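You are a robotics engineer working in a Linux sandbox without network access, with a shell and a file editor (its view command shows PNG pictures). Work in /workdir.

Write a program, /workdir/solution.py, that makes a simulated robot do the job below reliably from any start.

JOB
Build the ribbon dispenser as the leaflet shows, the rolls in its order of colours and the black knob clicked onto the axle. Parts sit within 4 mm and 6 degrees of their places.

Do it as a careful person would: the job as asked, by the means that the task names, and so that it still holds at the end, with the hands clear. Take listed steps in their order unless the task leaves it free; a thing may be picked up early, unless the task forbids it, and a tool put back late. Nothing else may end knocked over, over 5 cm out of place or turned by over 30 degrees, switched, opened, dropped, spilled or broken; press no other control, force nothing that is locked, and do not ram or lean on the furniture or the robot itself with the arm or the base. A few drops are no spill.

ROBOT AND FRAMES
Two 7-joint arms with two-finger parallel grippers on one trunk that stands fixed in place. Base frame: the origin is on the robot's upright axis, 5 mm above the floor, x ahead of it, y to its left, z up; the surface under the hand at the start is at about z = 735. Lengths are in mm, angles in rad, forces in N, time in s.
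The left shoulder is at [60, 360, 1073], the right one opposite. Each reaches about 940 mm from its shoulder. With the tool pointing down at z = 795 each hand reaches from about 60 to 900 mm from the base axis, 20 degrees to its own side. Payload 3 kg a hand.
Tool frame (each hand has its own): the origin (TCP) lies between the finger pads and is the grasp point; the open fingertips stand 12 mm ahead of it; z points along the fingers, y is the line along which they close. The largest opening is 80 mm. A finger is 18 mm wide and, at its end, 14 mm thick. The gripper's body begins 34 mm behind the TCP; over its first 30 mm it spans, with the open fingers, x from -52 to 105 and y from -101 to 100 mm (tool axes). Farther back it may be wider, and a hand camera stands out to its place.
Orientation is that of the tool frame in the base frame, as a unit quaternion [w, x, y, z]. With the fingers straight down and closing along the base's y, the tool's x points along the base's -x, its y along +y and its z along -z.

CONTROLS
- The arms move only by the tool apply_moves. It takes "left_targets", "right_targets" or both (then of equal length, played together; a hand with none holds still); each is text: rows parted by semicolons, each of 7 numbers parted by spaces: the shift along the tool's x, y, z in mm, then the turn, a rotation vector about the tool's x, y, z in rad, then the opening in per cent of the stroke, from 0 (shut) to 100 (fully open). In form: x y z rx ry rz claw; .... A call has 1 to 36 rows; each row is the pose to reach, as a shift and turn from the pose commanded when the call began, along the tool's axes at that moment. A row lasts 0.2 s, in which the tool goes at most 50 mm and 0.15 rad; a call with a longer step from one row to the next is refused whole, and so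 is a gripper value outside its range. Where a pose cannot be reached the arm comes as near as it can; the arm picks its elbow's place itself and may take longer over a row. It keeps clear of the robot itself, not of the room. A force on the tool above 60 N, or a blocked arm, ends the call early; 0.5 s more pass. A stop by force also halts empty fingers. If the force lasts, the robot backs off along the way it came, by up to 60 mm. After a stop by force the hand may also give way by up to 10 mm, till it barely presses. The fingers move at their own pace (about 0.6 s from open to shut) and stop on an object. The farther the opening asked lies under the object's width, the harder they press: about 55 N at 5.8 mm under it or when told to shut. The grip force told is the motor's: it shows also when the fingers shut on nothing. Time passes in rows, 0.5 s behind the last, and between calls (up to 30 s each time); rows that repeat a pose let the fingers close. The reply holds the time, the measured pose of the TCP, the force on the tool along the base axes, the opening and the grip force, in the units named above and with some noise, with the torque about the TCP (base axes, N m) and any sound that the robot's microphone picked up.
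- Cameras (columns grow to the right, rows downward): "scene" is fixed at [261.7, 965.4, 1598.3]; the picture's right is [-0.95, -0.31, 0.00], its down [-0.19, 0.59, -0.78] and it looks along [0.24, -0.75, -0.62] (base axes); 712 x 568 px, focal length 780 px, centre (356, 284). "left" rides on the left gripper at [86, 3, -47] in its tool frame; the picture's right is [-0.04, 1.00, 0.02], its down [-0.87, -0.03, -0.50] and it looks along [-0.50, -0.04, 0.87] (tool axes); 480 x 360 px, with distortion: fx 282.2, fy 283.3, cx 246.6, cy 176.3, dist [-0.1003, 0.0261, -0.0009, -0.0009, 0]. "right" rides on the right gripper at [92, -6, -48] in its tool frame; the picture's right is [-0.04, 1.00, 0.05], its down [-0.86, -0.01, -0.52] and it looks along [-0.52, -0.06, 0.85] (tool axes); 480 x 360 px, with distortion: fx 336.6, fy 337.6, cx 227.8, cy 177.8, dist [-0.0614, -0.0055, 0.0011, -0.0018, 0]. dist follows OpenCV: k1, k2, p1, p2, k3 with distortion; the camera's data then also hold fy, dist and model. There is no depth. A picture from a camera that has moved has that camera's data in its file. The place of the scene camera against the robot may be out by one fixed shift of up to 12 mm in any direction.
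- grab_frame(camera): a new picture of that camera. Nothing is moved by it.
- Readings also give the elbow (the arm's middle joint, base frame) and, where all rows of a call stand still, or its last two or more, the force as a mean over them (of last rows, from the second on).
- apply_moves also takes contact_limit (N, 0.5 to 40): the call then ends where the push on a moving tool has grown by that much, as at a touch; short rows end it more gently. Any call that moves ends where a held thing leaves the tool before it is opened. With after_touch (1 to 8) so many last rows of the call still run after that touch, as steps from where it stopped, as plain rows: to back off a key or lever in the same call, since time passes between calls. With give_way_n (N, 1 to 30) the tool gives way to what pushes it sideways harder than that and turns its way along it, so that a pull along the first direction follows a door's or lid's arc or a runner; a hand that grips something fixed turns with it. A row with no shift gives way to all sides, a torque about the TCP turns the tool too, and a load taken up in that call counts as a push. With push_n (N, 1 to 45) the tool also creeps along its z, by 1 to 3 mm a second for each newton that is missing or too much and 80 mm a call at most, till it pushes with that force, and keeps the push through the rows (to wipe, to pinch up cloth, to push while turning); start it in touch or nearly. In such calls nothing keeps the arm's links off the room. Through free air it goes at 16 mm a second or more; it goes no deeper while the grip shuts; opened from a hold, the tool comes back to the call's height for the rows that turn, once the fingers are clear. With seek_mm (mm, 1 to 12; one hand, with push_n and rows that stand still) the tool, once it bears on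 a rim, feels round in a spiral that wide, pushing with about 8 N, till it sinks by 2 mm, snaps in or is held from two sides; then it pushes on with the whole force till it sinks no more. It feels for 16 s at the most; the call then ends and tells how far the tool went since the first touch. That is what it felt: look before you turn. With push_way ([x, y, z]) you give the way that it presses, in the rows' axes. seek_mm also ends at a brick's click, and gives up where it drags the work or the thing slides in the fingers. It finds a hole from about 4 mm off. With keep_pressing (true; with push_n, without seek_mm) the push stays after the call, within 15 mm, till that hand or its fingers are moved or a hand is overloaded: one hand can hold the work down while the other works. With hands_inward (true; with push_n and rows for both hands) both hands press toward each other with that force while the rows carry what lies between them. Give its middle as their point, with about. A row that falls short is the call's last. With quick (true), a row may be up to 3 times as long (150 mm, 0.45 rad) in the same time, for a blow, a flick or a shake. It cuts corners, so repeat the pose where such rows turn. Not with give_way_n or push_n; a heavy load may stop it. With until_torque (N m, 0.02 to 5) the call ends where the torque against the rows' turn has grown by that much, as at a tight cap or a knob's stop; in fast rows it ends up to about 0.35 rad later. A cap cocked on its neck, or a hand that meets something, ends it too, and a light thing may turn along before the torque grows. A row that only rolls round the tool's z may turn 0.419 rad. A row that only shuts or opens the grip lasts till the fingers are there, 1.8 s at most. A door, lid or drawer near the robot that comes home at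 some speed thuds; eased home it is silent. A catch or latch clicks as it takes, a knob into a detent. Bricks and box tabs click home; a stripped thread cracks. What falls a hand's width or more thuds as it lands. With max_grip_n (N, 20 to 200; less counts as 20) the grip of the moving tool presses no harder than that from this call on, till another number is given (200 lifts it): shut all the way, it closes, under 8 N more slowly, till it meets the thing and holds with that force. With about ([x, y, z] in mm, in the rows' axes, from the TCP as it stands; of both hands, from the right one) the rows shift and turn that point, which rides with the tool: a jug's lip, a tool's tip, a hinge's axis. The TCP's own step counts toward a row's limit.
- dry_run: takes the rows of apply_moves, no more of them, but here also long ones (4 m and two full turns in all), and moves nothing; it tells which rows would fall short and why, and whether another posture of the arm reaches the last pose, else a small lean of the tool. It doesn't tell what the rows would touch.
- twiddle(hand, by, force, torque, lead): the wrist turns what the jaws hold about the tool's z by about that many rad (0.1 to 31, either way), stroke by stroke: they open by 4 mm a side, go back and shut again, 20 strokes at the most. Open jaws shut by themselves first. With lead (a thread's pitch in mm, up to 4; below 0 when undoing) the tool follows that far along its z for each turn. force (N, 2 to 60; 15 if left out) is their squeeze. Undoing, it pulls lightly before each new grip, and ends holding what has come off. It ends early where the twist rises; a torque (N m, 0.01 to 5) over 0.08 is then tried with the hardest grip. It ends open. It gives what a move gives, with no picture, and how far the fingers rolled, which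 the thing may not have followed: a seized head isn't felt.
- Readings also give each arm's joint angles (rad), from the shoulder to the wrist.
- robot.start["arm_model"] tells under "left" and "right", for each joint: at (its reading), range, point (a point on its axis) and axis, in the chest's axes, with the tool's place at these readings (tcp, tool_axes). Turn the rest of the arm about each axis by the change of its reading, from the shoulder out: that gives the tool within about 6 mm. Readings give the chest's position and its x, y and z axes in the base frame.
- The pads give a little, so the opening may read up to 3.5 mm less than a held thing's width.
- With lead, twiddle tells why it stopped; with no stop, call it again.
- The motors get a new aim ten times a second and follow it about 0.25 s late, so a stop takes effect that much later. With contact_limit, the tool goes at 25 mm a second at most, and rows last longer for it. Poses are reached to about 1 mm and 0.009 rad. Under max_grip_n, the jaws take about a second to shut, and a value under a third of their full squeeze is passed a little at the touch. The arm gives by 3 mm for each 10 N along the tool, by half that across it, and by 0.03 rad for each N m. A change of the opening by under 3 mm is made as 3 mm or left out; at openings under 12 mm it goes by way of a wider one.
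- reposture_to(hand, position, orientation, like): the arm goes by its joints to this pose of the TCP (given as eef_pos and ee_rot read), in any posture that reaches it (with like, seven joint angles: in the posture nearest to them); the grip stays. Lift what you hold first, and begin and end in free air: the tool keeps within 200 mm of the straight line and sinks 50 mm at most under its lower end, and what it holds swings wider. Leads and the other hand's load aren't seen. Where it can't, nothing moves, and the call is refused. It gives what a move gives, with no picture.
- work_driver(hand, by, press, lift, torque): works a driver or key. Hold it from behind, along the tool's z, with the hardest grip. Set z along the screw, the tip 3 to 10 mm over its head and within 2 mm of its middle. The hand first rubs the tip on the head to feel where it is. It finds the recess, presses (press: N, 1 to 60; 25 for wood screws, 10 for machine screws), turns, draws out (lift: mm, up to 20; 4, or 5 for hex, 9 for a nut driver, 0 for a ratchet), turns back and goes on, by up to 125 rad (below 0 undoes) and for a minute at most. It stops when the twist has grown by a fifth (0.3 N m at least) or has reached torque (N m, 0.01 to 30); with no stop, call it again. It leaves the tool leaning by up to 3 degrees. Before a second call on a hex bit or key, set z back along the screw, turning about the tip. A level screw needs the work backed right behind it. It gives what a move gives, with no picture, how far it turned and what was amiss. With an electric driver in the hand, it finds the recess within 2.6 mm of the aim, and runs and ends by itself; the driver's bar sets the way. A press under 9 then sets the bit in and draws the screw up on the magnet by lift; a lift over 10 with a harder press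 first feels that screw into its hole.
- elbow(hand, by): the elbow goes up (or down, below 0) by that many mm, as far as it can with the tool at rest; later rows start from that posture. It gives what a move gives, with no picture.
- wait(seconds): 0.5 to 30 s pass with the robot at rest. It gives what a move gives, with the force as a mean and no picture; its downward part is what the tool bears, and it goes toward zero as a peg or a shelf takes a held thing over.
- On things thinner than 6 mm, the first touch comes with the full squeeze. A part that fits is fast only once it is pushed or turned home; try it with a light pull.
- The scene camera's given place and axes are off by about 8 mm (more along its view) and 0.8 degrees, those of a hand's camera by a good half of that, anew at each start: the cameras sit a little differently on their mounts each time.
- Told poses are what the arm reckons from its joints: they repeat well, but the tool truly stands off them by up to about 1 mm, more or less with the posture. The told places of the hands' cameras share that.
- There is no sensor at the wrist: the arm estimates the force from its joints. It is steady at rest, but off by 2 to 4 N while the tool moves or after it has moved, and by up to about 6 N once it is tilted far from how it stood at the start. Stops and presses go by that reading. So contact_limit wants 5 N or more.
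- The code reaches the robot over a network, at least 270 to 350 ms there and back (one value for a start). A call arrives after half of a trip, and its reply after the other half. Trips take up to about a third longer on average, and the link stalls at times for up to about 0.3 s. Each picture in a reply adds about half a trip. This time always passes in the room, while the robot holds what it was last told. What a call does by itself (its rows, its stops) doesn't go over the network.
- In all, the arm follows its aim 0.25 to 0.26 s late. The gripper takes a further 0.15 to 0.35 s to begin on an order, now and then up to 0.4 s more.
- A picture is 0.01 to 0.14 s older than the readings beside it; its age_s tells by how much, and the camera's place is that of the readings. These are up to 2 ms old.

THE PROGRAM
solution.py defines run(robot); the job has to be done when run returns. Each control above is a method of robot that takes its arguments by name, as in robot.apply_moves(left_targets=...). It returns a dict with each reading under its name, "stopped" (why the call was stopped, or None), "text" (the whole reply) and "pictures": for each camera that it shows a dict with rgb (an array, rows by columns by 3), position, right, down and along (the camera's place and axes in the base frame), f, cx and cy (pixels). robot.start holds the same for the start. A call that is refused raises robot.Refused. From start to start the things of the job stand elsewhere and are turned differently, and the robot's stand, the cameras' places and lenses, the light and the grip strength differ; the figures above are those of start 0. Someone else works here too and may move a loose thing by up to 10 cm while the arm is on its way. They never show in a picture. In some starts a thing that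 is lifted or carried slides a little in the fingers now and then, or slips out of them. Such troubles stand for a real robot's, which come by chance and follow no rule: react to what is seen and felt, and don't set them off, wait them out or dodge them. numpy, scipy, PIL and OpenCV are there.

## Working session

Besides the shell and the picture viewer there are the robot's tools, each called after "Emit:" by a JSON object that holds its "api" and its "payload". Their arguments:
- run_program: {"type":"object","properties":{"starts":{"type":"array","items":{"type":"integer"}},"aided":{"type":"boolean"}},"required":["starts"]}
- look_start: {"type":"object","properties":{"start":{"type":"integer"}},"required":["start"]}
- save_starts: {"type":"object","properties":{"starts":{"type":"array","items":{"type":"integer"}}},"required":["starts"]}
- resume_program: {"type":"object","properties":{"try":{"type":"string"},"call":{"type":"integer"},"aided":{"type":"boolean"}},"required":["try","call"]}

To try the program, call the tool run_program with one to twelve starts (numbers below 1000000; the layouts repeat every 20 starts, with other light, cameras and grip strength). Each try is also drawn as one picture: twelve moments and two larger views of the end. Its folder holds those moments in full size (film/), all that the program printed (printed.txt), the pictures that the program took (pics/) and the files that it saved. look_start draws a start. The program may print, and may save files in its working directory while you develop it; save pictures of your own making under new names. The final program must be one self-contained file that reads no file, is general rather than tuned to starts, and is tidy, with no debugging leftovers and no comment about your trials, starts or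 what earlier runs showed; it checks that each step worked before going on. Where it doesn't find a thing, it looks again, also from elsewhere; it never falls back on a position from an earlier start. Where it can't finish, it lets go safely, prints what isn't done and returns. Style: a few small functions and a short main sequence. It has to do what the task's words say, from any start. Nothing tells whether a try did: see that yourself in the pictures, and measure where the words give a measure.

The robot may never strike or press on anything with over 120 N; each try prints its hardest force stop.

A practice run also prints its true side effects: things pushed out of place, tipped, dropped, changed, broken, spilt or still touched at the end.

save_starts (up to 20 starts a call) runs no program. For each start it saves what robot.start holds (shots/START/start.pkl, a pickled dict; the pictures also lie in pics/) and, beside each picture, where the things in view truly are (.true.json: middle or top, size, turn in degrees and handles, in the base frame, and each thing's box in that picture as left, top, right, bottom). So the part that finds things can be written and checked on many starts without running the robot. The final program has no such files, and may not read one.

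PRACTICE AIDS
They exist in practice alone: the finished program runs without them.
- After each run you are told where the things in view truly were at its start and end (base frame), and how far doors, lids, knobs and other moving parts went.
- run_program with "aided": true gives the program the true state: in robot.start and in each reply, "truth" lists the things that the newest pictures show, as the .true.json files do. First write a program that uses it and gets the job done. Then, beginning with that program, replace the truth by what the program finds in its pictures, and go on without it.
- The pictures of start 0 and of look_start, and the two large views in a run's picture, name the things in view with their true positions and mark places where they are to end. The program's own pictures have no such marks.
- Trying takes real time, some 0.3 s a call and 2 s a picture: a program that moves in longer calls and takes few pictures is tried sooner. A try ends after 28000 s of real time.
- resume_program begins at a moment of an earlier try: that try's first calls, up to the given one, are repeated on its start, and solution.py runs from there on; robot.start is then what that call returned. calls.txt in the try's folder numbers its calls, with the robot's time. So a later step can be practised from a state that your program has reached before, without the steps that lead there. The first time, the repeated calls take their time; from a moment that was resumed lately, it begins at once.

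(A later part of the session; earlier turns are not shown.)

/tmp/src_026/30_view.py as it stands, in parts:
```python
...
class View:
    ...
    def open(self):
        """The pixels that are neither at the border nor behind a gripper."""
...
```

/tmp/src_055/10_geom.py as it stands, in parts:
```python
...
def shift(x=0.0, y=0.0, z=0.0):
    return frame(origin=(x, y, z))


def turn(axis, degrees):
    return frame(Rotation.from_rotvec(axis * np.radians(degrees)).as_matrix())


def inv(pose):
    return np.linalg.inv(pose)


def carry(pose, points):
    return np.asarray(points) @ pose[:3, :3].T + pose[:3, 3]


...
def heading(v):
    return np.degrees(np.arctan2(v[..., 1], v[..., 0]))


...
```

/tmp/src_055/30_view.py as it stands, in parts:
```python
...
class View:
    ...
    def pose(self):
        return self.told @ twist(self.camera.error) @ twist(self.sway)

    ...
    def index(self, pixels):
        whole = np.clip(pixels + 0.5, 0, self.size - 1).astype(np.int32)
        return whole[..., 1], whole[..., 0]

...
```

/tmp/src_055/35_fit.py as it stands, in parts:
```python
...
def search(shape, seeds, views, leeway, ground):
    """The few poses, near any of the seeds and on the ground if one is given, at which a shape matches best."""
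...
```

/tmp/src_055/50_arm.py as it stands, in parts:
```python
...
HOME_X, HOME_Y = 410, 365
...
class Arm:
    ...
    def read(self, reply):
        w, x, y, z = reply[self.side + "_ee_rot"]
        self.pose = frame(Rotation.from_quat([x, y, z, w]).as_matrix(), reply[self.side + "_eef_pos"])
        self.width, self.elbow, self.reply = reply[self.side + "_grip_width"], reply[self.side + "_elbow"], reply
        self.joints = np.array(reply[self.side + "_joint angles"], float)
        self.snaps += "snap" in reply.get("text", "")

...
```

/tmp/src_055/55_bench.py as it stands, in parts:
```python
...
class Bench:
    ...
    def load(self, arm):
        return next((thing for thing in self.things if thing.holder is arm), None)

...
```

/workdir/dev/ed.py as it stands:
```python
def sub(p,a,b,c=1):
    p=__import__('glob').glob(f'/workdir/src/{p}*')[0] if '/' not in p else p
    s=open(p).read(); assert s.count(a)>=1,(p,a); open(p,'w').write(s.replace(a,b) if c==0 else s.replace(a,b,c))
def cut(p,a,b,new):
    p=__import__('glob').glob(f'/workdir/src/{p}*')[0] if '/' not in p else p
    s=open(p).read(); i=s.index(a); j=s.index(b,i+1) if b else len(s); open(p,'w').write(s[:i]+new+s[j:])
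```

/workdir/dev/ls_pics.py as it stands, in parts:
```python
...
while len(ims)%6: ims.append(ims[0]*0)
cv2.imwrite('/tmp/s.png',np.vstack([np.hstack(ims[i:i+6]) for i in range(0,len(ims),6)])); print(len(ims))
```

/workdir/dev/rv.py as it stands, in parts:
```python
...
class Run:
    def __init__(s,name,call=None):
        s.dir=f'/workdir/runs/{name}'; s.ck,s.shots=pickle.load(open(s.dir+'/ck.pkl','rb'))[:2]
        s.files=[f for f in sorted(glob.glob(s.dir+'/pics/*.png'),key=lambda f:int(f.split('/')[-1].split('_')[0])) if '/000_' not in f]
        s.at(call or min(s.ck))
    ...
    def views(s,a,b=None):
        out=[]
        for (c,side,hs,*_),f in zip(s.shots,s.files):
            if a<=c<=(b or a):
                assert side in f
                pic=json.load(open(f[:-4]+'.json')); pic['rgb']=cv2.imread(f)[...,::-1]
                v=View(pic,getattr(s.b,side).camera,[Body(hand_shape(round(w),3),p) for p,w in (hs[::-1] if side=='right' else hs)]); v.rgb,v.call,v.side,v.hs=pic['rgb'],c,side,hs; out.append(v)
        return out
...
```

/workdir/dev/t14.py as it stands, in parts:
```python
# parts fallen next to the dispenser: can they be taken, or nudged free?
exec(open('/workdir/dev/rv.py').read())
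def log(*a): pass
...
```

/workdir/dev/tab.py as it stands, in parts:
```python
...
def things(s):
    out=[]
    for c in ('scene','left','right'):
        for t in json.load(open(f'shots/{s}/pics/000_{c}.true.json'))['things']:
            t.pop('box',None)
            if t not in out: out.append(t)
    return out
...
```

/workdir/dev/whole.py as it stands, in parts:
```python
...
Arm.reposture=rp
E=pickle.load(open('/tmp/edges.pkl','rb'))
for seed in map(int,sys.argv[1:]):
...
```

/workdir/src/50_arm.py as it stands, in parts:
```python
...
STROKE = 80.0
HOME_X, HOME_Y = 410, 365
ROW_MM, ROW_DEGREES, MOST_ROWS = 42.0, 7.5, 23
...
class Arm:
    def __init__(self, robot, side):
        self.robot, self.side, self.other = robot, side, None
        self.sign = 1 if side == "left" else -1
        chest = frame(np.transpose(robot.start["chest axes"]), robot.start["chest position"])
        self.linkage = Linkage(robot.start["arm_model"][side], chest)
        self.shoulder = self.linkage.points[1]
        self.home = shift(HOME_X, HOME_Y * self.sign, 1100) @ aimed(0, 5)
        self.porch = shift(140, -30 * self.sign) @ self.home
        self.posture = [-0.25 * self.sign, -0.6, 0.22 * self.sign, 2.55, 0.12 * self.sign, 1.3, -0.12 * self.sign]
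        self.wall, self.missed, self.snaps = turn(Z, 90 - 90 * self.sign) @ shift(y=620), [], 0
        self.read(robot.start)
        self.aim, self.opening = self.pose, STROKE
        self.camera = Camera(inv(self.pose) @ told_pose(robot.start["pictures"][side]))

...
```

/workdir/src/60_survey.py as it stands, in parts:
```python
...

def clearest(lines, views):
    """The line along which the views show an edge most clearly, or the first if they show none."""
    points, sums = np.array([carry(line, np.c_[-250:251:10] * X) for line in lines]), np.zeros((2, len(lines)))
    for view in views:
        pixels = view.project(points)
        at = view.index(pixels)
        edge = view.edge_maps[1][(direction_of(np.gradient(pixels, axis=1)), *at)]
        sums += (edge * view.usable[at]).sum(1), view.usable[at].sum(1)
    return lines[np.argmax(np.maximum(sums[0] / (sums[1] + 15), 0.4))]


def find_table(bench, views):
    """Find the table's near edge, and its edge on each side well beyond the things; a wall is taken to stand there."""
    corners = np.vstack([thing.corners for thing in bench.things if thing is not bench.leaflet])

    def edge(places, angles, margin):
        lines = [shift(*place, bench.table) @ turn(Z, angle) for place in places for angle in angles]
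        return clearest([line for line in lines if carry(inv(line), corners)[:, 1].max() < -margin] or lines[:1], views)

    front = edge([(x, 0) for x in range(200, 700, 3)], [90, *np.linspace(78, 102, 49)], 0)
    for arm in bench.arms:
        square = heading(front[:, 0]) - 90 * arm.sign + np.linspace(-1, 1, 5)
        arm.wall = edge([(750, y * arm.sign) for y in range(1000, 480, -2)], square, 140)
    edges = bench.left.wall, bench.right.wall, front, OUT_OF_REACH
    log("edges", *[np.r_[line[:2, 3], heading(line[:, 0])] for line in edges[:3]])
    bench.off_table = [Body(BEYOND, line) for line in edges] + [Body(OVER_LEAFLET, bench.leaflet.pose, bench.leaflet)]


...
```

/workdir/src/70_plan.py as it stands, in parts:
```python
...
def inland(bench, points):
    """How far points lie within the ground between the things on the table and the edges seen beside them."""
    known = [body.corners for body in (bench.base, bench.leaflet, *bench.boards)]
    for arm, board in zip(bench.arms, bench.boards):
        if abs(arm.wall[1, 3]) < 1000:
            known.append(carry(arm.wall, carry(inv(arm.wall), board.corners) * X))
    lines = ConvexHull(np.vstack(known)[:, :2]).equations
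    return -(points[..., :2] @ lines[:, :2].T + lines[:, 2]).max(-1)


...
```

Emit:
{"api": "run_program", "payload": {"starts": [150,131,32,133,134,135,156,137,138,139]}}

```text
start 150: the program ran to its end; ended at 36 s after 17 calls; force stops 0; side effects: none; picture: runs/058_start150/film.png
truly, at the start (base frame, mm): ribbon dispenser base middle [675.0, -32.0, 749.0], turned 105.0 degrees; ribbon roll middle [796.0, 224.0, 766.0], turned 58.0 degrees; ribbon roll middle [789.0, 274.0, 766.0], turned 50.0 degrees; ribbon roll middle [675.0, 284.0, 766.0], turned 9.0 degrees; ribbon roll middle [682.0, 234.0, 766.0], turned 12.0 degrees; ribbon roll middle [803.0, 174.0, 766.0], turned -73.0 degrees; ribbon roll middle [689.0, 183.0, 766.0], turned 48.0 degrees; wooden cheek middle [757.0, -335.0, 780.0], turned 87.0 degrees; wooden cheek middle [753.0, -413.0, 780.0], turned 87.0 degrees; steel axle middle [651.0, -381.0, 752.0], turned 177.0 degrees; wooden rail middle [598.0, -473.0, 750.0], turned 86.0 degrees; black end knob middle [785.0, -290.0, 748.0], turned -9.0 degrees; parts board middle [737.0, 228.0, 747.0], turned -82.0 degrees; parts board middle [672.0, -379.0, 744.0], turned -93.0 degrees
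truly, at the end (base frame, mm): ribbon dispenser base middle [675.0, -32.0, 749.0], turned 105.0 degrees; ribbon roll middle [796.0, 224.0, 766.0], turned 58.0 degrees; ribbon roll middle [789.0, 274.0, 766.0], turned 50.0 degrees; ribbon roll middle [675.0, 284.0, 766.0], turned 9.0 degrees; ribbon roll middle [682.0, 234.0, 766.0], turned 12.0 degrees; ribbon roll middle [803.0, 174.0, 766.0], turned -73.0 degrees; ribbon roll middle [689.0, 183.0, 766.0], turned 48.0 degrees; wooden cheek middle [757.0, -335.0, 780.0], turned 87.0 degrees; wooden cheek middle [753.0, -413.0, 780.0], turned 87.0 degrees; steel axle middle [651.0, -381.0, 752.0], turned 177.0 degrees; wooden rail middle [598.0, -473.0, 750.0], turned 86.0 degrees; black end knob middle [785.0, -290.0, 748.0], turned -9.0 degrees; parts board middle [672.0, -379.0, 744.0], turned -93.0 degrees
left [ 114.  344. 1395.] [-0.46 -0.1   0.48  2.12 -0.12  1.03  1.12]
right [ 114. -359. 1395.] [ 0.08 -0.09 -0.04  2.12 -0.19  1.03  1.18]

start 131: the program ran to its end; ended at 34 s after 17 calls; force stops 0; side effects: none; picture: runs/058_start131/film.png
truly, at the start (base frame, mm): ribbon dispenser base middle [756.0, -157.0, 760.0], turned -147.0 degrees; ribbon roll middle [783.0, 93.0, 778.0], turned -22.0 degrees; ribbon roll middle [679.0, 177.0, 778.0], turned 166.0 degrees; ribbon roll middle [791.0, 193.0, 778.0], turned -7.0 degrees; ribbon roll middle [787.0, 143.0, 778.0], turned -7.0 degrees; ribbon roll middle [675.0, 127.0, 778.0], turned 5.0 degrees; ribbon roll middle [683.0, 227.0, 778.0], turned -132.0 degrees; wooden cheek middle [807.0, -415.0, 792.0], turned 99.0 degrees; wooden cheek middle [813.0, -468.0, 792.0], turned 88.0 degrees; steel axle middle [712.0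, -438.0, 764.0], turned 178.0 degrees; wooden rail middle [606.0, -471.0, 763.0], turned 75.0 degrees; black end knob middle [832.0, -518.0, 760.0], turned 48.0 degrees; parts board middle [731.0, 161.0, 758.0], turned -95.0 degrees; parts board middle [732.0, -436.0, 755.0], turned -92.0 degrees
truly, at the end (base frame, mm): ribbon dispenser base middle [756.0, -157.0, 760.0], turned -147.0 degrees; ribbon roll middle [783.0, 93.0, 778.0], turned -22.0 degrees; ribbon roll middle [679.0, 177.0, 778.0], turned 166.0 degrees; ribbon roll middle [791.0, 193.0, 778.0], turned -7.0 degrees; ribbon roll middle [787.0, 143.0, 778.0], turned -7.0 degrees; ribbon roll middle [675.0, 127.0, 778.0], turned 5.0 degrees; ribbon roll middle [683.0, 227.0, 778.0], turned -132.0 degrees; wooden cheek middle [807.0, -415.0, 792.0], turned 99.0 degrees; wooden cheek middle [813.0, -468.0, 792.0], turned 88.0 degrees; steel axle middle [712.0, -438.0, 764.0], turned 178.0 degrees; wooden rail middle [606.0, -471.0, 763.0], turned 75.0 degrees; black end knob middle [832.0, -518.0, 760.0], turned 48.0 degrees
left [ 113.  345. 1395.] [-0.42 -0.1   0.44  2.13 -0.13  1.02  1.13]
right [ 115. -359. 1395.] [ 0.08 -0.09 -0.04  2.12 -0.18  1.04  1.17]

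start 32: the program ran to its end; ended at 33 s after 17 calls; force stops 0; side effects: none; picture: runs/058_start32/film.png
truly, at the start (base frame, mm): ribbon dispenser base middle [572.0, -11.0, 747.0], turned 168.0 degrees; ribbon roll middle [577.0, 374.0, 764.0], turned 59.0 degrees; ribbon roll middle [557.0, 278.0, 764.0], turned -6.0 degrees; ribbon roll middle [567.0, 326.0, 764.0], turned 166.0 degrees; ribbon roll middle [668.0, 281.0, 764.0], turned -114.0 degrees; ribbon roll middle [656.0, 205.0, 762.0], turned -13.0 degrees; ribbon roll middle [678.0, 329.0, 764.0], turned -66.0 degrees; wooden cheek middle [711.0, -288.0, 778.0], turned 87.0 degrees; wooden cheek middle [707.0, -363.0, 778.0], turned 87.0 degrees; steel axle middle [608.0, -344.0, 749.0], turned -142.0 degrees; black end knob middle [748.0, -172.0, 741.0], turned -34.0 degrees; parts board middle [628.0, -330.0, 742.0], turned -93.0 degrees; parts board middle [615.0, 304.0, 745.0], turned -101.0 degrees; leaflet middle [939.0, 67.0, 866.0], turned -100.0 degrees
truly, at the end (base frame, mm): ribbon dispenser base middle [572.0, -11.0, 747.0], turned 168.0 degrees; ribbon roll middle [577.0, 374.0, 764.0], turned 59.0 degrees; ribbon roll middle [557.0, 278.0, 764.0], turned -6.0 degrees; ribbon roll middle [567.0, 326.0, 764.0], turned 166.0 degrees; ribbon roll middle [668.0, 281.0, 764.0], turned -114.0 degrees; ribbon roll middle [656.0, 205.0, 762.0], turned -13.0 degrees; ribbon roll middle [678.0, 329.0, 764.0], turned -66.0 degrees; wooden cheek middle [711.0, -288.0, 778.0], turned 87.0 degrees; wooden cheek middle [707.0, -363.0, 778.0], turned 87.0 degrees; steel axle middle [608.0, -344.0, 749.0], turned -142.0 degrees; wooden rail middle [499.0, -279.0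, 748.0], turned 100.0 degrees; black end knob middle [748.0, -172.0, 741.0], turned -34.0 degrees; parts board middle [615.0, 304.0, 745.0], turned -101.0 degrees; parts board middle [628.0, -330.0, 742.0], turned -93.0 degrees
left [ 115.  346. 1395.] [-0.42 -0.09  0.44  2.12 -0.13  1.03  1.13]
right [ 115. -359. 1395.] [ 0.08 -0.09 -0.04  2.12 -0.19  1.03  1.18]

start 133: the program ran to its end; ended at 36 s after 17 calls; force stops 0; side effects: none; picture: runs/058_start133/film.png
truly, at the start (base frame, mm): ribbon dispenser base middle [774.0, -12.0, 758.0], turned -106.0 degrees; ribbon roll middle [618.0, 380.0, 774.0], turned -2.0 degrees; ribbon roll middle [715.0, 252.0, 774.0], turned 6.0 degrees; ribbon roll middle [614.0, 332.0, 774.0], turned -3.0 degrees; ribbon roll middle [610.0, 284.0, 774.0], turned -3.0 degrees; ribbon roll middle [718.0, 300.0, 774.0], turned -48.0 degrees; ribbon roll middle [722.0, 348.0, 774.0], turned 7.0 degrees; wooden cheek middle [758.0, -213.0, 788.0], turned 103.0 degrees; wooden cheek middle [775.0, -284.0, 788.0], turned 103.0 degrees; steel axle middle [667.0, -296.0, 756.0], turned 156.0 degrees; wooden rail middle [553.0, -248.0, 759.0], turned 114.0 degrees; black end knob middle [774.0, -396.0, 752.0], turned -82.0 degrees; parts board middle [664.0, 316.0, 756.0], turned -94.0 degrees; parts board middle [692.0, -276.0, 753.0], turned -77.0 degrees
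truly, at the end (base frame, mm): ribbon dispenser base middle [774.0, -12.0, 758.0], turned -106.0 degrees; ribbon roll middle [618.0, 380.0, 774.0], turned -2.0 degrees; ribbon roll middle [715.0, 252.0, 774.0], turned 6.0 degrees; ribbon roll middle [614.0, 332.0, 774.0], turned -3.0 degrees; ribbon roll middle [610.0, 284.0, 774.0], turned -3.0 degrees; ribbon roll middle [718.0, 300.0, 774.0], turned -48.0 degrees; ribbon roll middle [722.0, 348.0, 774.0], turned 7.0 degrees; wooden cheek middle [758.0, -213.0, 788.0], turned 103.0 degrees; wooden cheek middle [775.0, -284.0, 788.0], turned 103.0 degrees; steel axle middle [667.0, -296.0, 756.0], turned 156.0 degrees; wooden rail middle [553.0, -248.0, 759.0], turned 114.0 degrees; black end knob middle [774.0, -396.0, 752.0], turned -82.0 degrees; parts board middle [664.0, 316.0, 756.0], turned -94.0 degrees
left [ 114.  344. 1395.] [-0.47 -0.1   0.49  2.12 -0.13  1.02  1.13]
right [ 114. -359. 1395.] [ 0.08 -0.09 -0.05  2.12 -0.18  1.03  1.17]

start 134: the program ran to its end; ended at 33 s after 17 calls; force stops 0; side effects: none; picture: runs/058_start134/film.png
truly, at the start (base frame, mm): ribbon dispenser base middle [778.0, -52.0, 757.0], turned -117.0 degrees; ribbon roll middle [697.0, 194.0, 775.0], turned -6.0 degrees; ribbon roll middle [814.0, 206.0, 775.0], turned 16.0 degrees; ribbon roll middle [820.0, 258.0, 775.0], turned -9.0 degrees; ribbon roll middle [703.0, 245.0, 775.0], turned 27.0 degrees; ribbon roll middle [808.0, 155.0, 775.0], turned -5.0 degrees; ribbon roll middle [708.0, 297.0, 775.0], turned -9.0 degrees; wooden cheek middle [862.0, -380.0, 789.0], turned 91.0 degrees; wooden cheek middle [862.0, -460.0, 789.0], turned 91.0 degrees; steel axle middle [757.0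, -434.0, 761.0], turned -179.0 degrees; wooden rail middle [670.0, -447.0, 762.0], turned 88.0 degrees; black end knob middle [877.0, -546.0, 756.0], turned -16.0 degrees; parts board middle [756.0, 226.0, 755.0], turned -96.0 degrees; parts board middle [777.0, -431.0, 752.0], turned -89.0 degrees
truly, at the end (base frame, mm): ribbon dispenser base middle [778.0, -52.0, 757.0], turned -117.0 degrees; ribbon roll middle [697.0, 194.0, 775.0], turned -6.0 degrees; ribbon roll middle [814.0, 206.0, 775.0], turned 16.0 degrees; ribbon roll middle [820.0, 258.0, 775.0], turned -9.0 degrees; ribbon roll middle [703.0, 245.0, 775.0], turned 27.0 degrees; ribbon roll middle [808.0, 155.0, 775.0], turned -5.0 degrees; ribbon roll middle [708.0, 297.0, 775.0], turned -9.0 degrees; wooden cheek middle [862.0, -380.0, 789.0], turned 91.0 degrees; wooden cheek middle [862.0, -460.0, 789.0], turned 91.0 degrees; steel axle middle [757.0, -434.0, 761.0], turned -179.0 degrees; wooden rail middle [670.0, -447.0, 762.0], turned 88.0 degrees; black end knob middle [877.0, -546.0, 756.0], turned -16.0 degrees
left [ 114.  346. 1395.] [-0.42 -0.1   0.44  2.12 -0.13  1.03  1.13]
right [ 114. -359. 1395.] [ 0.08 -0.09 -0.04  2.12 -0.18  1.03  1.17]

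start 135: the program ran to its end; ended at 34 s after 17 calls; force stops 0; side effects: none; picture: runs/058_start135/film.png
truly, at the start (base frame, mm): ribbon dispenser base middle [657.0, -37.0, 763.0], turned -77.0 degrees; ribbon roll middle [640.0, 272.0, 780.0], turned 166.0 degrees; ribbon roll middle [629.0, 224.0, 780.0], turned 166.0 degrees; ribbon roll middle [553.0, 368.0, 780.0], turned 166.0 degrees; ribbon roll middle [541.0, 321.0, 780.0], turned 166.0 degrees; ribbon roll middle [652.0, 319.0, 780.0], turned -14.0 degrees; ribbon roll middle [530.0, 273.0, 780.0], turned -14.0 degrees; wooden cheek middle [689.0, -253.0, 794.0], turned 98.0 degrees; wooden cheek middle [698.0, -327.0, 794.0], turned 97.0 degrees; steel axle middle [597.0, -316.0, 767.0], turned -172.0 degrees; wooden rail middle [483.0, -227.0, 765.0], turned 108.0 degrees; black end knob middle [662.0, -454.0, 757.0], turned 121.0 degrees; parts board middle [588.0, 297.0, 761.0], turned -104.0 degrees; parts board middle [616.0, -310.0, 758.0], turned -82.0 degrees; folded blue t-shirt middle [553.0, 704.0, 780.0], turned -87.0 degrees; yellow t-shirt middle [813.0, 592.0, 781.0], its own corners (two of the hem, then the upper outer ends) [[892.0, 599.0, 751.0], [820.0, 589.0, 750.0], [761.0, 689.0, 750.0], [870.0, 517.0, 750.0]], the middle of its top edge [729.0, 612.0, 754.0], 20% lying open
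truly, at the end (base frame, mm): ribbon dispenser base middle [657.0, -37.0, 763.0], turned -77.0 degrees; ribbon roll middle [640.0, 272.0, 780.0], turned 166.0 degrees; ribbon roll middle [629.0, 224.0, 780.0], turned 166.0 degrees; ribbon roll middle [553.0, 368.0, 780.0], turned 166.0 degrees; ribbon roll middle [541.0, 321.0, 780.0], turned 166.0 degrees; ribbon roll middle [652.0, 319.0, 780.0], turned -14.0 degrees; ribbon roll middle [530.0, 273.0, 780.0], turned -14.0 degrees; wooden cheek middle [689.0, -253.0, 794.0], turned 98.0 degrees; wooden cheek middle [698.0, -327.0, 794.0], turned 97.0 degrees; steel axle middle [597.0, -316.0, 767.0], turned -172.0 degrees; wooden rail middle [483.0, -227.0, 765.0], turned 108.0 degrees; black end knob middle [662.0, -454.0, 757.0], turned 121.0 degrees; parts board middle [588.0, 297.0, 761.0], turned -104.0 degrees; parts board middle [616.0, -310.0, 758.0], turned -82.0 degrees
left [ 114.  344. 1395.] [-0.47 -0.1   0.49  2.12 -0.13  1.03  1.13]
right [ 115. -359. 1395.] [ 0.08 -0.09 -0.04  2.12 -0.19  1.04  1.18]

start 156: the program ran to its end; ended at 35 s after 17 calls; force stops 0; side effects: none; picture: runs/058_start156/film.png
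truly, at the start (base frame, mm): ribbon dispenser base middle [599.0, -78.0, 745.0], turned 27.0 degrees; ribbon roll middle [703.0, 95.0, 762.0], turned -167.0 degrees; ribbon roll middle [581.0, 202.0, 762.0], turned -145.0 degrees; ribbon roll middle [593.0, 105.0, 762.0], turned -173.0 degrees; ribbon roll middle [690.0, 191.0, 762.0], turned -169.0 degrees; ribbon roll middle [587.0, 153.0, 762.0], turned -174.0 degrees; ribbon roll middle [697.0, 143.0, 762.0], turned -168.0 degrees; wooden cheek middle [644.0, -419.0, 775.0], turned 61.0 degrees; wooden cheek middle [635.0, -467.0, 775.0], turned 74.0 degrees; steel axle middle [537.0, -413.0, 744.0], turned -57.0 degrees; wooden rail middle [445.0, -452.0, 749.0], turned 58.0 degrees; black end knob middle [753.0, -363.0, 739.0], turned 118.0 degrees; parts board middle [567.0, -417.0, 740.0], turned -106.0 degrees; parts board middle [639.0, 148.0, 743.0], turned -83.0 degrees; leaflet middle [918.0, -56.0, 863.0], turned -81.0 degrees
truly, at the end (base frame, mm): ribbon dispenser base middle [599.0, -78.0, 745.0], turned 27.0 degrees; ribbon roll middle [703.0, 95.0, 762.0], turned -167.0 degrees; ribbon roll middle [581.0, 202.0, 762.0], turned -145.0 degrees; ribbon roll middle [593.0, 105.0, 762.0], turned -173.0 degrees; ribbon roll middle [690.0, 191.0, 762.0], turned -169.0 degrees; ribbon roll middle [587.0, 153.0, 762.0], turned -174.0 degrees; ribbon roll middle [697.0, 143.0, 762.0], turned -168.0 degrees; wooden cheek middle [644.0, -419.0, 775.0], turned 61.0 degrees; wooden cheek middle [635.0, -467.0, 775.0], turned 74.0 degrees; steel axle middle [537.0, -413.0, 744.0], turned -57.0 degrees; wooden rail middle [445.0, -452.0, 749.0], turned 58.0 degrees; black end knob middle [753.0,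 -363.0, 739.0], turned 118.0 degrees; parts board middle [567.0, -417.0, 740.0], turned -106.0 degrees
left [ 114.  345. 1395.] [-0.42 -0.1   0.44  2.12 -0.13  1.02  1.13]
right [ 115. -359. 1395.] [ 0.08 -0.09 -0.05  2.12 -0.18  1.04  1.17]

start 137: the program ran to its end; ended at 35 s after 17 calls; force stops 0; side effects: none; picture: runs/058_start137/film.png
truly, at the start (base frame, mm): ribbon dispenser base middle [670.0, -72.0, 746.0], turned 136.0 degrees; ribbon roll middle [660.0, 186.0, 763.0], turned 168.0 degrees; ribbon roll middle [666.0, 235.0, 763.0], turned 170.0 degrees; ribbon roll middle [567.0, 322.0, 763.0], turned 176.0 degrees; ribbon roll middle [672.0, 284.0, 763.0], turned 169.0 degrees; ribbon roll middle [555.0, 224.0, 763.0], turned 140.0 degrees; ribbon roll middle [561.0, 273.0, 763.0], turned 144.0 degrees; wooden cheek middle [737.0, -315.0, 777.0], turned 74.0 degrees; wooden cheek middle [717.0, -388.0, 777.0], turned -105.0 degrees; steel axle middle [619.0, -350.0, 749.0], turned 172.0 degrees; wooden rail middle [538.0, -299.0, 749.0], turned -132.0 degrees; black end knob middle [645.0, -419.0, 745.0], turned -85.0 degrees; parts board middle [611.0, 254.0, 744.0], turned -97.0 degrees; parts board middle [647.0, -339.0, 741.0], turned -106.0 degrees
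truly, at the end (base frame, mm): ribbon dispenser base middle [670.0, -72.0, 746.0], turned 136.0 degrees; ribbon roll middle [660.0, 186.0, 763.0], turned 168.0 degrees; ribbon roll middle [666.0, 235.0, 763.0], turned 170.0 degrees; ribbon roll middle [567.0, 322.0, 763.0], turned 176.0 degrees; ribbon roll middle [672.0, 284.0, 763.0], turned 169.0 degrees; ribbon roll middle [555.0, 224.0, 763.0], turned 140.0 degrees; ribbon roll middle [561.0, 273.0, 763.0], turned 144.0 degrees; wooden cheek middle [737.0, -315.0, 777.0], turned 74.0 degrees; wooden cheek middle [717.0, -388.0, 777.0], turned -105.0 degrees; steel axle middle [619.0, -350.0, 749.0], turned 172.0 degrees; wooden rail middle [538.0, -299.0, 749.0], turned -132.0 degrees; black end knob middle [645.0, -419.0, 745.0], turned -85.0 degrees; parts board middle [611.0, 254.0, 744.0], turned -97.0 degrees; parts board middle [647.0, -339.0, 741.0], turned -106.0 degrees
left [ 114.  344. 1395.] [-0.46 -0.1   0.48  2.12 -0.13  1.03  1.13]
right [ 114. -360. 1395.] [ 0.08 -0.09 -0.05  2.12 -0.18  1.03  1.17]

start 138: the program ran to its end; ended at 36 s after 17 calls; force stops 0; side effects: none; picture: runs/058_start138/film.png
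truly, at the start (base frame, mm): ribbon dispenser base middle [688.0, -116.0, 746.0], turned -15.0 degrees; ribbon roll middle [682.0, 254.0, 763.0], turned 155.0 degrees; ribbon roll middle [681.0, 151.0, 764.0], turned 146.0 degrees; ribbon roll middle [795.0, 227.0, 763.0], turned 179.0 degrees; ribbon roll middle [794.0, 124.0, 763.0], turned 140.0 degrees; ribbon roll middle [681.0, 202.0, 763.0], turned 146.0 degrees; ribbon roll middle [795.0, 175.0, 763.0], turned 174.0 degrees; wooden cheek middle [825.0, -397.0, 778.0], turned 85.0 degrees; wooden cheek middle [818.0, -476.0, 778.0], turned 85.0 degrees; steel axle middle [716.0, -441.0, 750.0], turned 175.0 degrees; wooden rail middle [604.0, -415.0, 747.0], turned 96.0 degrees; black end knob middle [811.0, -368.0, 745.0], turned 25.0 degrees; parts board middle [735.0, 189.0, 744.0], turned -91.0 degrees
truly, at the end (base frame, mm): ribbon dispenser base middle [688.0, -116.0, 746.0], turned -15.0 degrees; ribbon roll middle [682.0, 254.0, 763.0], turned 155.0 degrees; ribbon roll middle [681.0, 151.0, 764.0], turned 146.0 degrees; ribbon roll middle [795.0, 227.0, 763.0], turned 179.0 degrees; ribbon roll middle [794.0, 124.0, 763.0], turned 140.0 degrees; ribbon roll middle [681.0, 202.0, 763.0], turned 146.0 degrees; ribbon roll middle [795.0, 175.0, 763.0], turned 174.0 degrees; wooden cheek middle [825.0, -397.0, 778.0], turned 85.0 degrees; wooden cheek middle [818.0, -476.0, 778.0], turned 85.0 degrees; steel axle middle [716.0, -441.0, 750.0], turned 175.0 degrees; wooden rail middle [604.0, -415.0, 747.0], turned 96.0 degrees; black end knob middle [811.0, -368.0, 745.0], turned 25.0 degrees
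left [ 114.  344. 1395.] [-0.46 -0.1   0.48  2.12 -0.12  1.03  1.13]
right [ 115. -359. 1395.] [ 0.08 -0.09 -0.04  2.12 -0.18  1.04  1.17]

start 139: the program ran to its end; ended at 33 s after 17 calls; force stops 0; side effects: none; picture: runs/058_start139/film.png
truly, at the start (base frame, mm): ribbon dispenser base middle [756.0, 185.0, 760.0], turned -131.0 degrees; ribbon roll middle [796.0, 427.0, 777.0], turned -18.0 degrees; ribbon roll middle [686.0, 498.0, 777.0], turned -5.0 degrees; ribbon roll middle [798.0, 378.0, 777.0], turned -83.0 degrees; ribbon roll middle [687.0, 449.0, 777.0], turned 75.0 degrees; ribbon roll middle [795.0, 476.0, 777.0], turned 67.0 degrees; ribbon roll middle [688.0, 400.0, 777.0], turned 1.0 degrees; wooden cheek middle [892.0, -114.0, 791.0], turned 100.0 degrees; wooden cheek middle [899.0, -166.0, 791.0], turned 106.0 degrees; steel axle middle [789.0, -155.0, 762.0], turned -21.0 degrees; wooden rail middle [712.0, -177.0, 763.0], turned -113.0 degrees; black end knob middle [934.0, -210.0, 759.0], turned 44.0 degrees; parts board middle [814.0, -161.0, 755.0], turned -74.0 degrees
truly, at the end (base frame, mm): ribbon dispenser base middle [756.0, 185.0, 760.0], turned -131.0 degrees; ribbon roll middle [796.0, 427.0, 777.0], turned -18.0 degrees; ribbon roll middle [686.0, 498.0, 777.0], turned -5.0 degrees; ribbon roll middle [798.0, 378.0, 777.0], turned -83.0 degrees; ribbon roll middle [687.0, 449.0, 777.0], turned 75.0 degrees; ribbon roll middle [795.0, 476.0, 777.0], turned 67.0 degrees; ribbon roll middle [688.0, 400.0, 777.0], turned 1.0 degrees; wooden cheek middle [892.0, -114.0, 791.0], turned 100.0 degrees; wooden cheek middle [899.0, -166.0, 791.0], turned 106.0 degrees; steel axle middle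 [789.0, -155.0, 762.0], turned -21.0 degrees; wooden rail middle [712.0, -177.0, 763.0], turned -113.0 degrees; black end knob middle [934.0, -210.0, 759.0], turned 44.0 degrees
left [ 115.  346. 1395.] [-0.42 -0.1   0.44  2.12 -0.13  1.03  1.13]
right [ 115. -359. 1395.] [ 0.08 -0.09 -0.05  2.12 -0.19  1.04  1.18]
```

```bash
cd /workdir && cat > /tmp/ov2.py <<'E'
exec(open('/workdir/dev/rv.py').read())
E=pickle.load(open('/tmp/edges.pkl','rb'))
ims=[]
for k in range(20):
    n=E[k][0].split('start')[1]; d=glob.glob(f'/workdir/runs/05[78]_start{n}')[0]
    for f in sorted(glob.glob(d+'/pics/*.png'))[3:]:
        im=np.ascontiguousarray(cv2.resize(cv2.imread(f)[::-1,::-1],(192,144),interpolation=cv2.INTER_AREA)); cv2.putText(im,f'{k} {f[-9:-4]}',(3,140),0,.45,(0,0,255)); ims.append(im)
cv2.imwrite('/tmp/s.png',np.vstack([np.hstack(ims[i:i+8]) for i in range(0,40,8)]))
E
python3 /tmp/ov2.py
```

```text
(no output)
```

View /tmp/s.png

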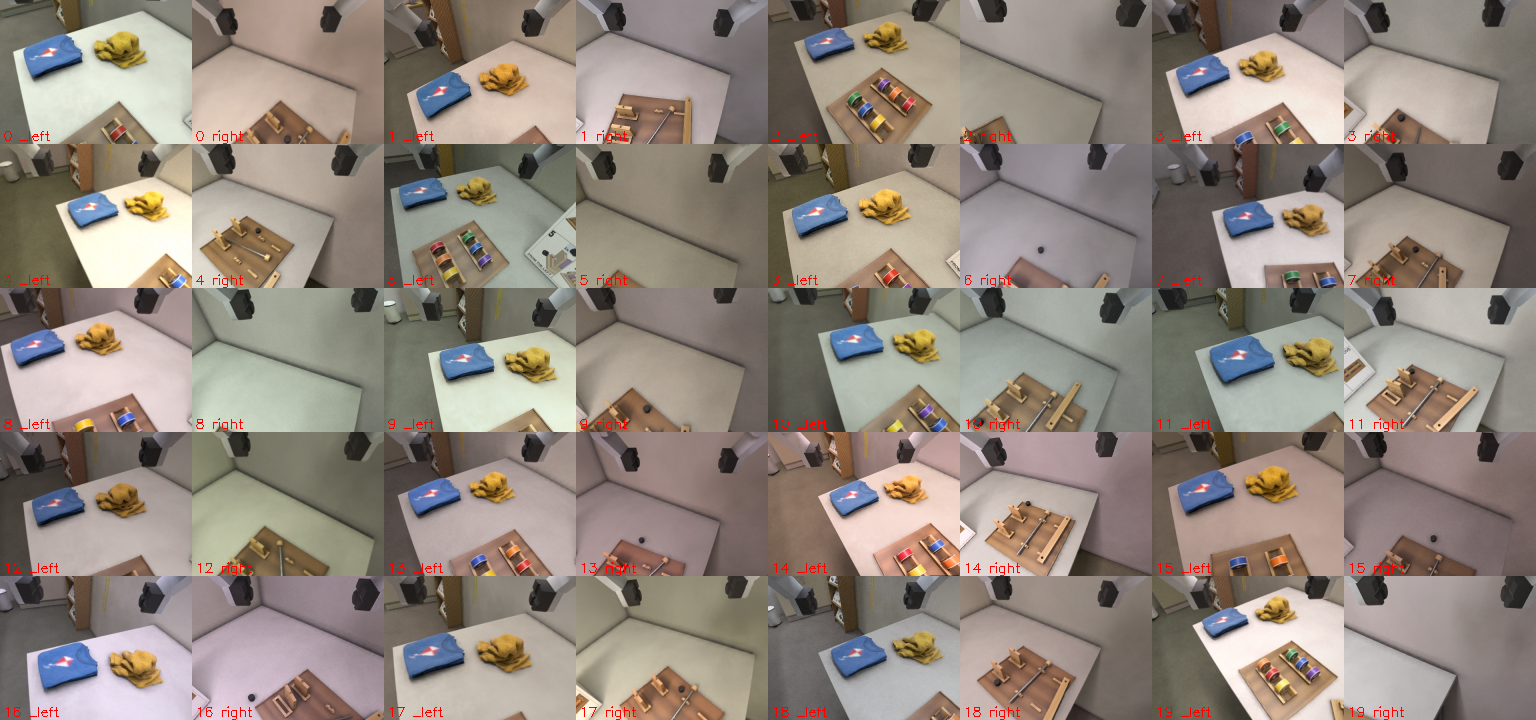

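```bash
cd /workdir && python3 - <<'E'
exec(open('/workdir/dev/ed.py').read())
cut('60','def find_table','    edges = bench.left.wall','''def find_table(bench, views):
    """Find the table's near edge, and its edge on each side well beyond the things; a wall is taken to stand there.

    Where a side shows no edge, the wall is taken to stand as near as the arm can work with.
    """
    corners = np.vstack([thing.corners for thing in bench.things if thing is not bench.leaflet])

    def edge(places, angles, margin):
        lines = [shift(*place, bench.table) @ turn(Z, angle) for place in places for angle in angles]
        return clearest([line for line in lines if carry(inv(line), corners)[:, 1].max() < -margin] or lines[:1], views)

    front = edge([(x, 0) for x in range(200, 700, 3)], [90, *np.linspace(78, 102, 49)], -20)
    for arm in bench.arms:
        square = heading(front[:, 0]) - 90 * arm.sign + np.linspace(-1, 1, 5)
        arm.wall = edge([(750, y * arm.sign) for y in np.r_[NEAR_WALL:1100:2, 480:NEAR_WALL:2]], square, 140)
''')
sub('50','HOME_X, HOME_Y = 410, 365','HOME_X, HOME_Y, NEAR_WALL = 410, 365, 620')
sub('50','shift(y=620)','shift(y=NEAR_WALL)')
sub('70','''        if abs(arm.wall[1, 3]) < 1000:
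            known.append(carry(arm.wall, carry(inv(arm.wall), board.corners) * X))
''','''        known.append(carry(arm.wall, carry(inv(arm.wall), board.corners) * X))
''')
E
dev/mk.sh; cat > /tmp/w2.py <<'E'
exec(open('/workdir/dev/rv.py').read())
def log(*a): pass
E=pickle.load(open('/tmp/edges.pkl','rb')); S=[]
src=open('/workdir/src/60_survey.py').read(); f=src[src.index('def clearest'):src.index('def find_table')]
exec(f.replace('    return lines[','    s=sums[0]/(sums[1]+15); P=np.array(lines)[:,:2,3]; far=np.linalg.norm(P-P[s.argmax()],axis=1)>30; S.append((round(float(s.max()),2),round(float(s[far].max()),2),int(np.abs(P[far][s[far].argmax()]).dot([1,1])-750*(len(S)%3>0))))\n    return lines['))
W={}
for k in map(int,sys.argv[2:]):
    r=Run(E[k][0]); b=r.b; vs=r.views(0,r.shots[9][0]); old=[a.wall[1,3] for a in b.arms]; n=E[k][0].split('start')[1]
    r.dir=glob.glob(f'/workdir/runs/05[78]_start{n}')[0]; r.shots=pickle.load(open(r.dir+'/ck.pkl','rb'))[1]; r.files=sorted(glob.glob(r.dir+'/pics/*.png'))[3:]
    vs+=r.views(0,99); S.clear(); b.things=b.things[:4]
    find_table(b,vs); cal=[int(a.wall[1,3]) for a in b.arms]+[int(b.off_table[2].pose[0,3])]; W[k]=[o.pose for o in b.off_table]
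    for a in b.arms: a.camera.error=np.zeros(6)
    b.things=b.things[:2]; find_table(b,vs)
    print(k,'old',np.round(old),'new',cal,cal[0]-cal[1],'raw',[int(a.wall[1,3]) for a in b.arms],S[1:3],S[4:],flush=True)
pickle.dump(W,open(sys.argv[1],'wb'))
E
python3 /tmp/w2.py /tmp/W0.pkl $(seq 0 9) > /tmp/o1 & python3 /tmp/w2.py /tmp/W1.pkl $(seq 10 19) > /tmp/o2; wait; cat /tmp/o1 /tmp/o2
```

```text
2243 lines
0 old [ 622. -691.] new [846, -692, 419] 1538 raw [862, -694] [(0.66, 0.41, 622), (0.82, 0.2, 724)] [(0.67, 0.4, 628), (0.82, 0.14, 726)]
1 old [ 802. -739.] new [806, -734, 437] 1540 raw [798, -740] [(0.83, 0.29, 590), (0.79, 0.26, 766)] [(0.65, 0.31, 590), (0.74, 0.28, 772)]
2 old [1000. -589.] new [952, -586, 527] 1538 raw [944, -590] [(0.55, 0.39, 730), (0.77, 0.05, 618)] [(0.55, 0.38, 728), (0.76, 0.07, 622)]
3 old [ 622. -697.] new [842, -696, 473] 1538 raw [844, -708] [(0.71, 0.43, 618), (0.83, 0.15, 728)] [(0.71, 0.43, 618), (0.78, 0.12, 676)]
4 old [ 778. -757.] new [778, -758, 569] 1536 raw [772, -768] [(0.74, 0.38, 556), (0.75, 0.26, 790)] [(0.74, 0.39, 554), (0.75, 0.3, 800)]
5 old [1000. -577.] new [966, -574, 422] 1540 raw [952, -568] [(0.63, 0.27, 742), (0.84, 0.11, 606)] [(0.62, 0.26, 744), (0.82, 0.08, 600)]
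6 old [1000. -673.] new [862, -676, 401] 1538 raw [856, -682] [(0.63, 0.39, 640), (0.85, 0.11, 708)] [(0.62, 0.37, 642), (0.8, 0.17, 714)]
7 old [ 790. -748.] new [786, -752, 521] 1538 raw [780, -762] [(0.78, 0.37, 580), (0.76, 0.34, 784)] [(0.78, 0.36, 560), (0.71, 0.1, 804)]
8 old [1000. -592.] new [954, -588, 473] 1542 raw [954, -602] [(0.58, 0.36, 768), (0.81, 0.08, 620)] [(0.61, 0.36, 770), (0.78, 0.06, 634)]
9 old [ 823. -724.] new [816, -728, 491] 1544 raw [812, -738] [(0.7, 0.4, 602), (0.81, 0.19, 760)] [(0.69, 0.39, 592), (0.77, 0.26, 770)]
10 old [ 790. -739.] new [798, -744, 524] 1542 raw [786, -758] [(0.67, 0.36, 576), (0.83, 0.24, 776)] [(0.66, 0.36, 576), (0.79, 0.31, 504)]
11 old [  730. -1000.] new [728, -804, 548] 1532 raw [730, -796] [(0.67, 0.4, 520), (0.71, 0.38, 836)] [(0.6, 0.39, 522), (0.67, 0.35, 544)]
12 old [1000. -640.] new [902, -644, 410] 1546 raw [890, -660] [(0.65, 0.39, 674), (0.84, 0.12, 676)] [(0.65, 0.38, 670), (0.8, 0.04, 692)]
13 old [1000. -643.] new [902, -640, 497] 1542 raw [896, -634] [(0.65, 0.42, 678), (0.73, 0.14, 672)] [(0.65, 0.39, 670), (0.73, 0.1, 666)]
14 old [ 778. -757.] new [778, -756, 569] 1534 raw [762, -766] [(0.7, 0.39, 570), (0.74, 0.28, 788)] [(0.51, 0.39, 558), (0.74, 0.37, 560)]
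15 old [ 847. -703.] new [850, -688, 416] 1538 raw [842, -698] [(0.75, 0.37, 636), (0.78, 0.18, 720)] [(0.61, 0.4, 626), (0.75, 0.22, 730)]
16 old [  718. -1000.] new [716, -824, 425] 1540 raw [710, -820] [(0.83, 0.36, 502), (0.72, 0.41, 856)] [(0.58, 0.36, 496), (0.72, 0.43, 852)]
17 old [1000. -712.] new [828, -712, 431] 1540 raw [818, -712] [(0.74, 0.38, 608), (0.82, 0.23, 744)] [(0.74, 0.37, 600), (0.82, 0.28, 744)]
18 old [ 757. -793.] new [756, -780, 557] 1536 raw [744, -788] [(0.7, 0.41, 546), (0.72, 0.25, 812)] [(0.48, 0.42, 538), (0.7, 0.25, 558)]
19 old [1000. -538.] new [1014, -534, 596] 1548 raw [1006, -540] [(0.5, 0.35, 788), (0.62, 0.03, 566)] [(0.5, 0.35, 788), (0.6, 0.04, 572)]
```

```bash
cd /workdir && grep -h "TROUBLE" runs/04[0-9]_*/log.txt runs/05*_*/log.txt | sed -E 's/^\[[^]]*\] //; s/(left|right) //; s/[0-9.]+/N/g; s/(red|blue|green|yellow|orange|purple|violet) //' | cut -c1-170 | sort | uniq -c | sort -rn | head -24
python3 - <<'E'
import glob,re,numpy as np,collections
D=collections.defaultdict(list)
for f in glob.glob('/workdir/runs/05[0-6]_*/log.txt')+glob.glob('/workdir/runs/04[5-9]_*/log.txt'):
    for l in open(f):
        m=re.search(r'\] find (.*?) s([\d.]+) e(\[.*?\]|None) (True|False) 25 ([\d.]+)',l)
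        if m and m[4]=='True':
            e=np.linalg.norm(np.array(m[3][1:-1].split(),float)) if m[3]!='None' else None
            D[m[1].split()[-1],'none' if e is None else 'ok' if e<6 else 'off'].append((float(m[2])+float(m[5]),float(m[2]),float(m[5])))
for k in sorted(D):
    a=np.array(sorted(D[k])); print(k,len(a),'low' if k[1]=='ok' else 'high',(a[:6] if k[1]=='ok' else a[::-1][:6])[:,1:].round(2).tolist())
E
```

```text
     21 TROUBLE the arm fell short (practice drop)
     20 TROUBLE the arm found no way
     15 TROUBLE no way was found to take the rail
     14 TROUBLE no way was found to take the cheek
      9 TROUBLE no way was found to take the axle
      8 TROUBLE the rail was not found
      8 TROUBLE in survey
      7 TROUBLE the arm found no place to look from
      4 TROUBLE the fingers did not close on the knob
      3 TROUBLE the axle was not found
      2 TROUBLE the roll did not go in
      2 TROUBLE the cheek is not where it was seen
      2 TROUBLE the base has slipped in the fingers
      2 TROUBLE the axle is not where it was seen
      2 TROUBLE the axle did not go in
      2 TROUBLE the arm fell short (stopped in row N (right hand): the arm was blocked; the commanded pose is now the measuone)
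      2 TROUBLE the arm fell short (stopped in row N (right hand): the arm was blocked (forearm on something outside); the commanded pose is now the measuone)
      2 TROUBLE the arm fell short (stopped in row N (left hand): the held thing left the tool; the commanded pose is now the measuone)
      1 TROUBLE the roll was not found
      1 TROUBLE the knob is not where it was seen
      1 TROUBLE the cheek is not home
      1 TROUBLE the cheek has slipped in the fingers
      1 TROUBLE the base is not where it was seen
      1 TROUBLE the arm stopped short (out of reach)
('axle', 'off') 1 high [[0.61, 0.3]]
('axle', 'ok') 53 low [[0.71, 0.51], [0.68, 0.55], [0.67, 0.59], [0.7, 0.56], [0.73, 0.54], [0.73, 0.55]]
('base', 'ok') 125 low [[0.78, 0.24], [0.82, 0.28], [0.87, 0.24], [0.8, 0.32], [0.82, 0.31], [0.82, 0.31]]
('cheek', 'off') 6 high [[0.86, 0.61], [0.85, 0.61], [0.85, 0.61], [0.8, 0.65], [0.53, 0.4], [0.51, 0.33]]
('cheek', 'ok') 108 low [[0.58, 0.46], [0.66, 0.38], [0.93, 0.37], [0.86, 0.48], [0.89, 0.45], [0.87, 0.48]]
('knob', 'ok') 100 low [[0.76, 0.34], [0.69, 0.43], [0.79, 0.34], [0.62, 0.53], [0.68, 0.48], [0.72, 0.46]]
('rail', 'off') 17 high [[0.63, 0.43], [0.62, 0.38], [0.59, 0.39], [0.68, 0.28], [0.63, 0.3], [0.6, 0.33]]
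('rail', 'ok') 44 low [[0.95, 0.47], [0.97, 0.57], [0.96, 0.61], [0.97, 0.6], [0.99, 0.59], [0.99, 0.59]]
('roll', 'ok') 237 low [[0.88, 0.3], [0.82, 0.38], [0.88, 0.32], [0.9, 0.3], [1.07, 0.13], [0.89, 0.32]]
```

```bash
cd /workdir && grep -c -E "blocked|passed its limit" runs/04[0-9]_*/log.txt runs/05*_*/log.txt | grep -v ":0" | tr '\n' ' '; echo; grep -h "move:" runs/04[0-9]_*/log.txt runs/05*_*/log.txt | grep -o "stopped in row[^|]*" | sed -E 's/(left|right) //; s/[0-9.]+/N/g; s/ [lr]\[.*//' | cut -c1-150 | sort | uniq -c | sort -rn | head; grep -h "blocked" runs/05*_*/log.txt | cut -c1-260 | head -5; grep -n "nudge" runs/056_start227/log.txt | cut -c1-150 | head -20; cat dev/t14.py | head -40
```

```text
runs/047_start160/log.txt:2 runs/048_start160/log.txt:12 runs/056_start231/log.txt:76 
    114 stopped in row N (hand): touch; 
     76 stopped in row N (hand): the force on the tool passed its limit at N N (the readings are from after the stop); =measured
      6 stopped in row N (hand): the held thing left the tool; =measured
      4 stopped in row N (hand): the arm was blocked; =measured
      2 stopped in row N (hand): the arm was blocked (forearm on something outside); =measured
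63:[267 573s] nudge right cheek s0.96 e[0.6 0.1 1.1] [ 794.32 -290.14  778.56] [ 751.29 -276.98  778.56]
70:[303 654s] nudge right cheek s0.96 e[-0.3 -0.   1. ] [ 794.47 -290.25  778.52] [ 751.44 -277.1   778.52]
73:[319 693s] nudge right cheek s0.81 e[-1.8  0.5  1.4] [ 792.91 -289.77  778.74] [ 749.88 -276.61  778.74]
81:[387 816s] nudge right cheek s0.95 e[0.6 0.1 0.9] [ 794.34 -290.16  778.47] [ 751.31 -277.01  778.47]
84:[402 853s] nudge right cheek s0.95 e[0.4 0.  0.9] [ 794.14 -290.21  778.45] [ 751.11 -277.06  778.45]
87:[417 890s] nudge right cheek s0.96 e[ 0.3 -0.1  1. ] [ 794.09 -290.31  778.43] [ 751.06 -277.16  778.43]
95:[459 978s] nudge right cheek s0.96 e[0.5 0.  0.9] [ 794.27 -290.23  778.41] [ 751.23 -277.07  778.41]
98:[474 1016s] nudge right cheek s0.96 e[0.4 0.1 0.9] [ 794.16 -290.18  778.39] [ 751.12 -277.03  778.39]
101:[489 1053s] nudge right cheek s0.96 e[0.5 0.2 0.9] [ 794.22 -290.07  778.37] [ 751.19 -276.91  778.37]
109:[556 1179s] nudge right cheek s0.95 e[0.5 0.  0.9] [ 794.22 -290.2   778.35] [ 751.19 -277.04  778.35]
112:[571 1217s] nudge right cheek s0.96 e[0.4 0.  0.9] [ 794.16 -290.22  778.34] [ 751.13 -277.06  778.34]
115:[586 1254s] nudge right cheek s0.95 e[0.4 0.  0.9] [ 794.13 -290.2   778.32] [ 751.1  -277.05  778.32]
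123:[628 1344s] nudge right cheek s0.95 e[ 0.4 -0.1  0.8] [ 794.19 -290.37  778.3 ] [ 751.16 -277.21  778.3 ]
126:[643 1381s] nudge right cheek s0.95 e[ 0.3 -0.   0.8] [ 794.05 -290.28  778.29] [ 751.02 -277.12  778.29]
129:[658 1419s] nudge right cheek s0.85 e[3.4 9.9 0.8] [ 731.65 -329.22  762.27] [ 755.04 -252.72  762.27]
142:[745 1592s] nudge right cheek s0.94 e[0.5 0.5 1. ] [ 750.68 -319.12  762.21] [ 746.49 -239.23  762.21]
# parts fallen next to the dispenser: can they be taken, or nudged free?
exec(open('/workdir/dev/rv.py').read())
def log(*a): pass
N=int(os.environ.get('N',24)); r=Run('051_start160')
for idx in map(int,sys.argv[1:]):
    rng=np.random.default_rng(idx)
    c=min(k for k,st in r.ck.items() if all(f[0] for f in st['flags'][:idx+1])); b=r.at(c); p=r.parts[idx]; p.pass_to(None); relief=b.relief(p); out=[]; t=time.time()
    while len(out)<N:
        k=rng.integers(len(p.rests)) if idx!=9 or rng.random()<.3 else 1; yaw=rng.uniform(0,180) if rng.random()<.75 else 0; pose=frame(b.base.pose[:3,:3])@turn(Z,yaw)@p.rests[k]
        a=rng.uniform(0,2*np.pi); d=b.base.pose[:3,:3]@[np.cos(a),np.sin(a),0]; o=carry(b.base.pose,(rng.uniform(-100,100),0,0))
        z=-carry(pose,p.shape.corners)[:,2].min()
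        line=np.array([shift(*(o+s*d+z*Z))@pose for s in range(30,260)]); ok=np.flatnonzero(relief.clears(line,p.points,-.8))
        if len(ok)<20: continue
        p.pose=line[ok[0 if rng.random()<.5 else rng.integers(20)]]; at=carry(inv(b.base.pose),p.pose[:3,3])[:2].round().astype(int); res='x'
        if np.abs(at).max()>230: continue
        for n in range(5):
            if hindrance(b,relief,p,p.pose)<np.inf: res=n; break
            costs,arms,paths=zip(*pushes(b,p),(np.inf,None,None))
            if np.isinf(costs).all(): res='X'; break
            path=paths[np.argmin(costs)]; mv=path[-1][:3,3]-path[0][:3,3]; L=np.linalg.norm(mv)
            if np.linalg.norm((carry(path[0],FINGERTIP*Z)-p.pose[:3,3])[:2])>12: mv*=(L-10)/L
            p.pose=shift(*mv)@p.pose
        out.append((res,int(k),round(yaw),tuple(map(int,at))))
    print(p.name,dict(collections.Counter(o[0] for o in out)),round(time.time()-t),'s',[o for o in out if isinstance(o[0],str)],flush=True)
```

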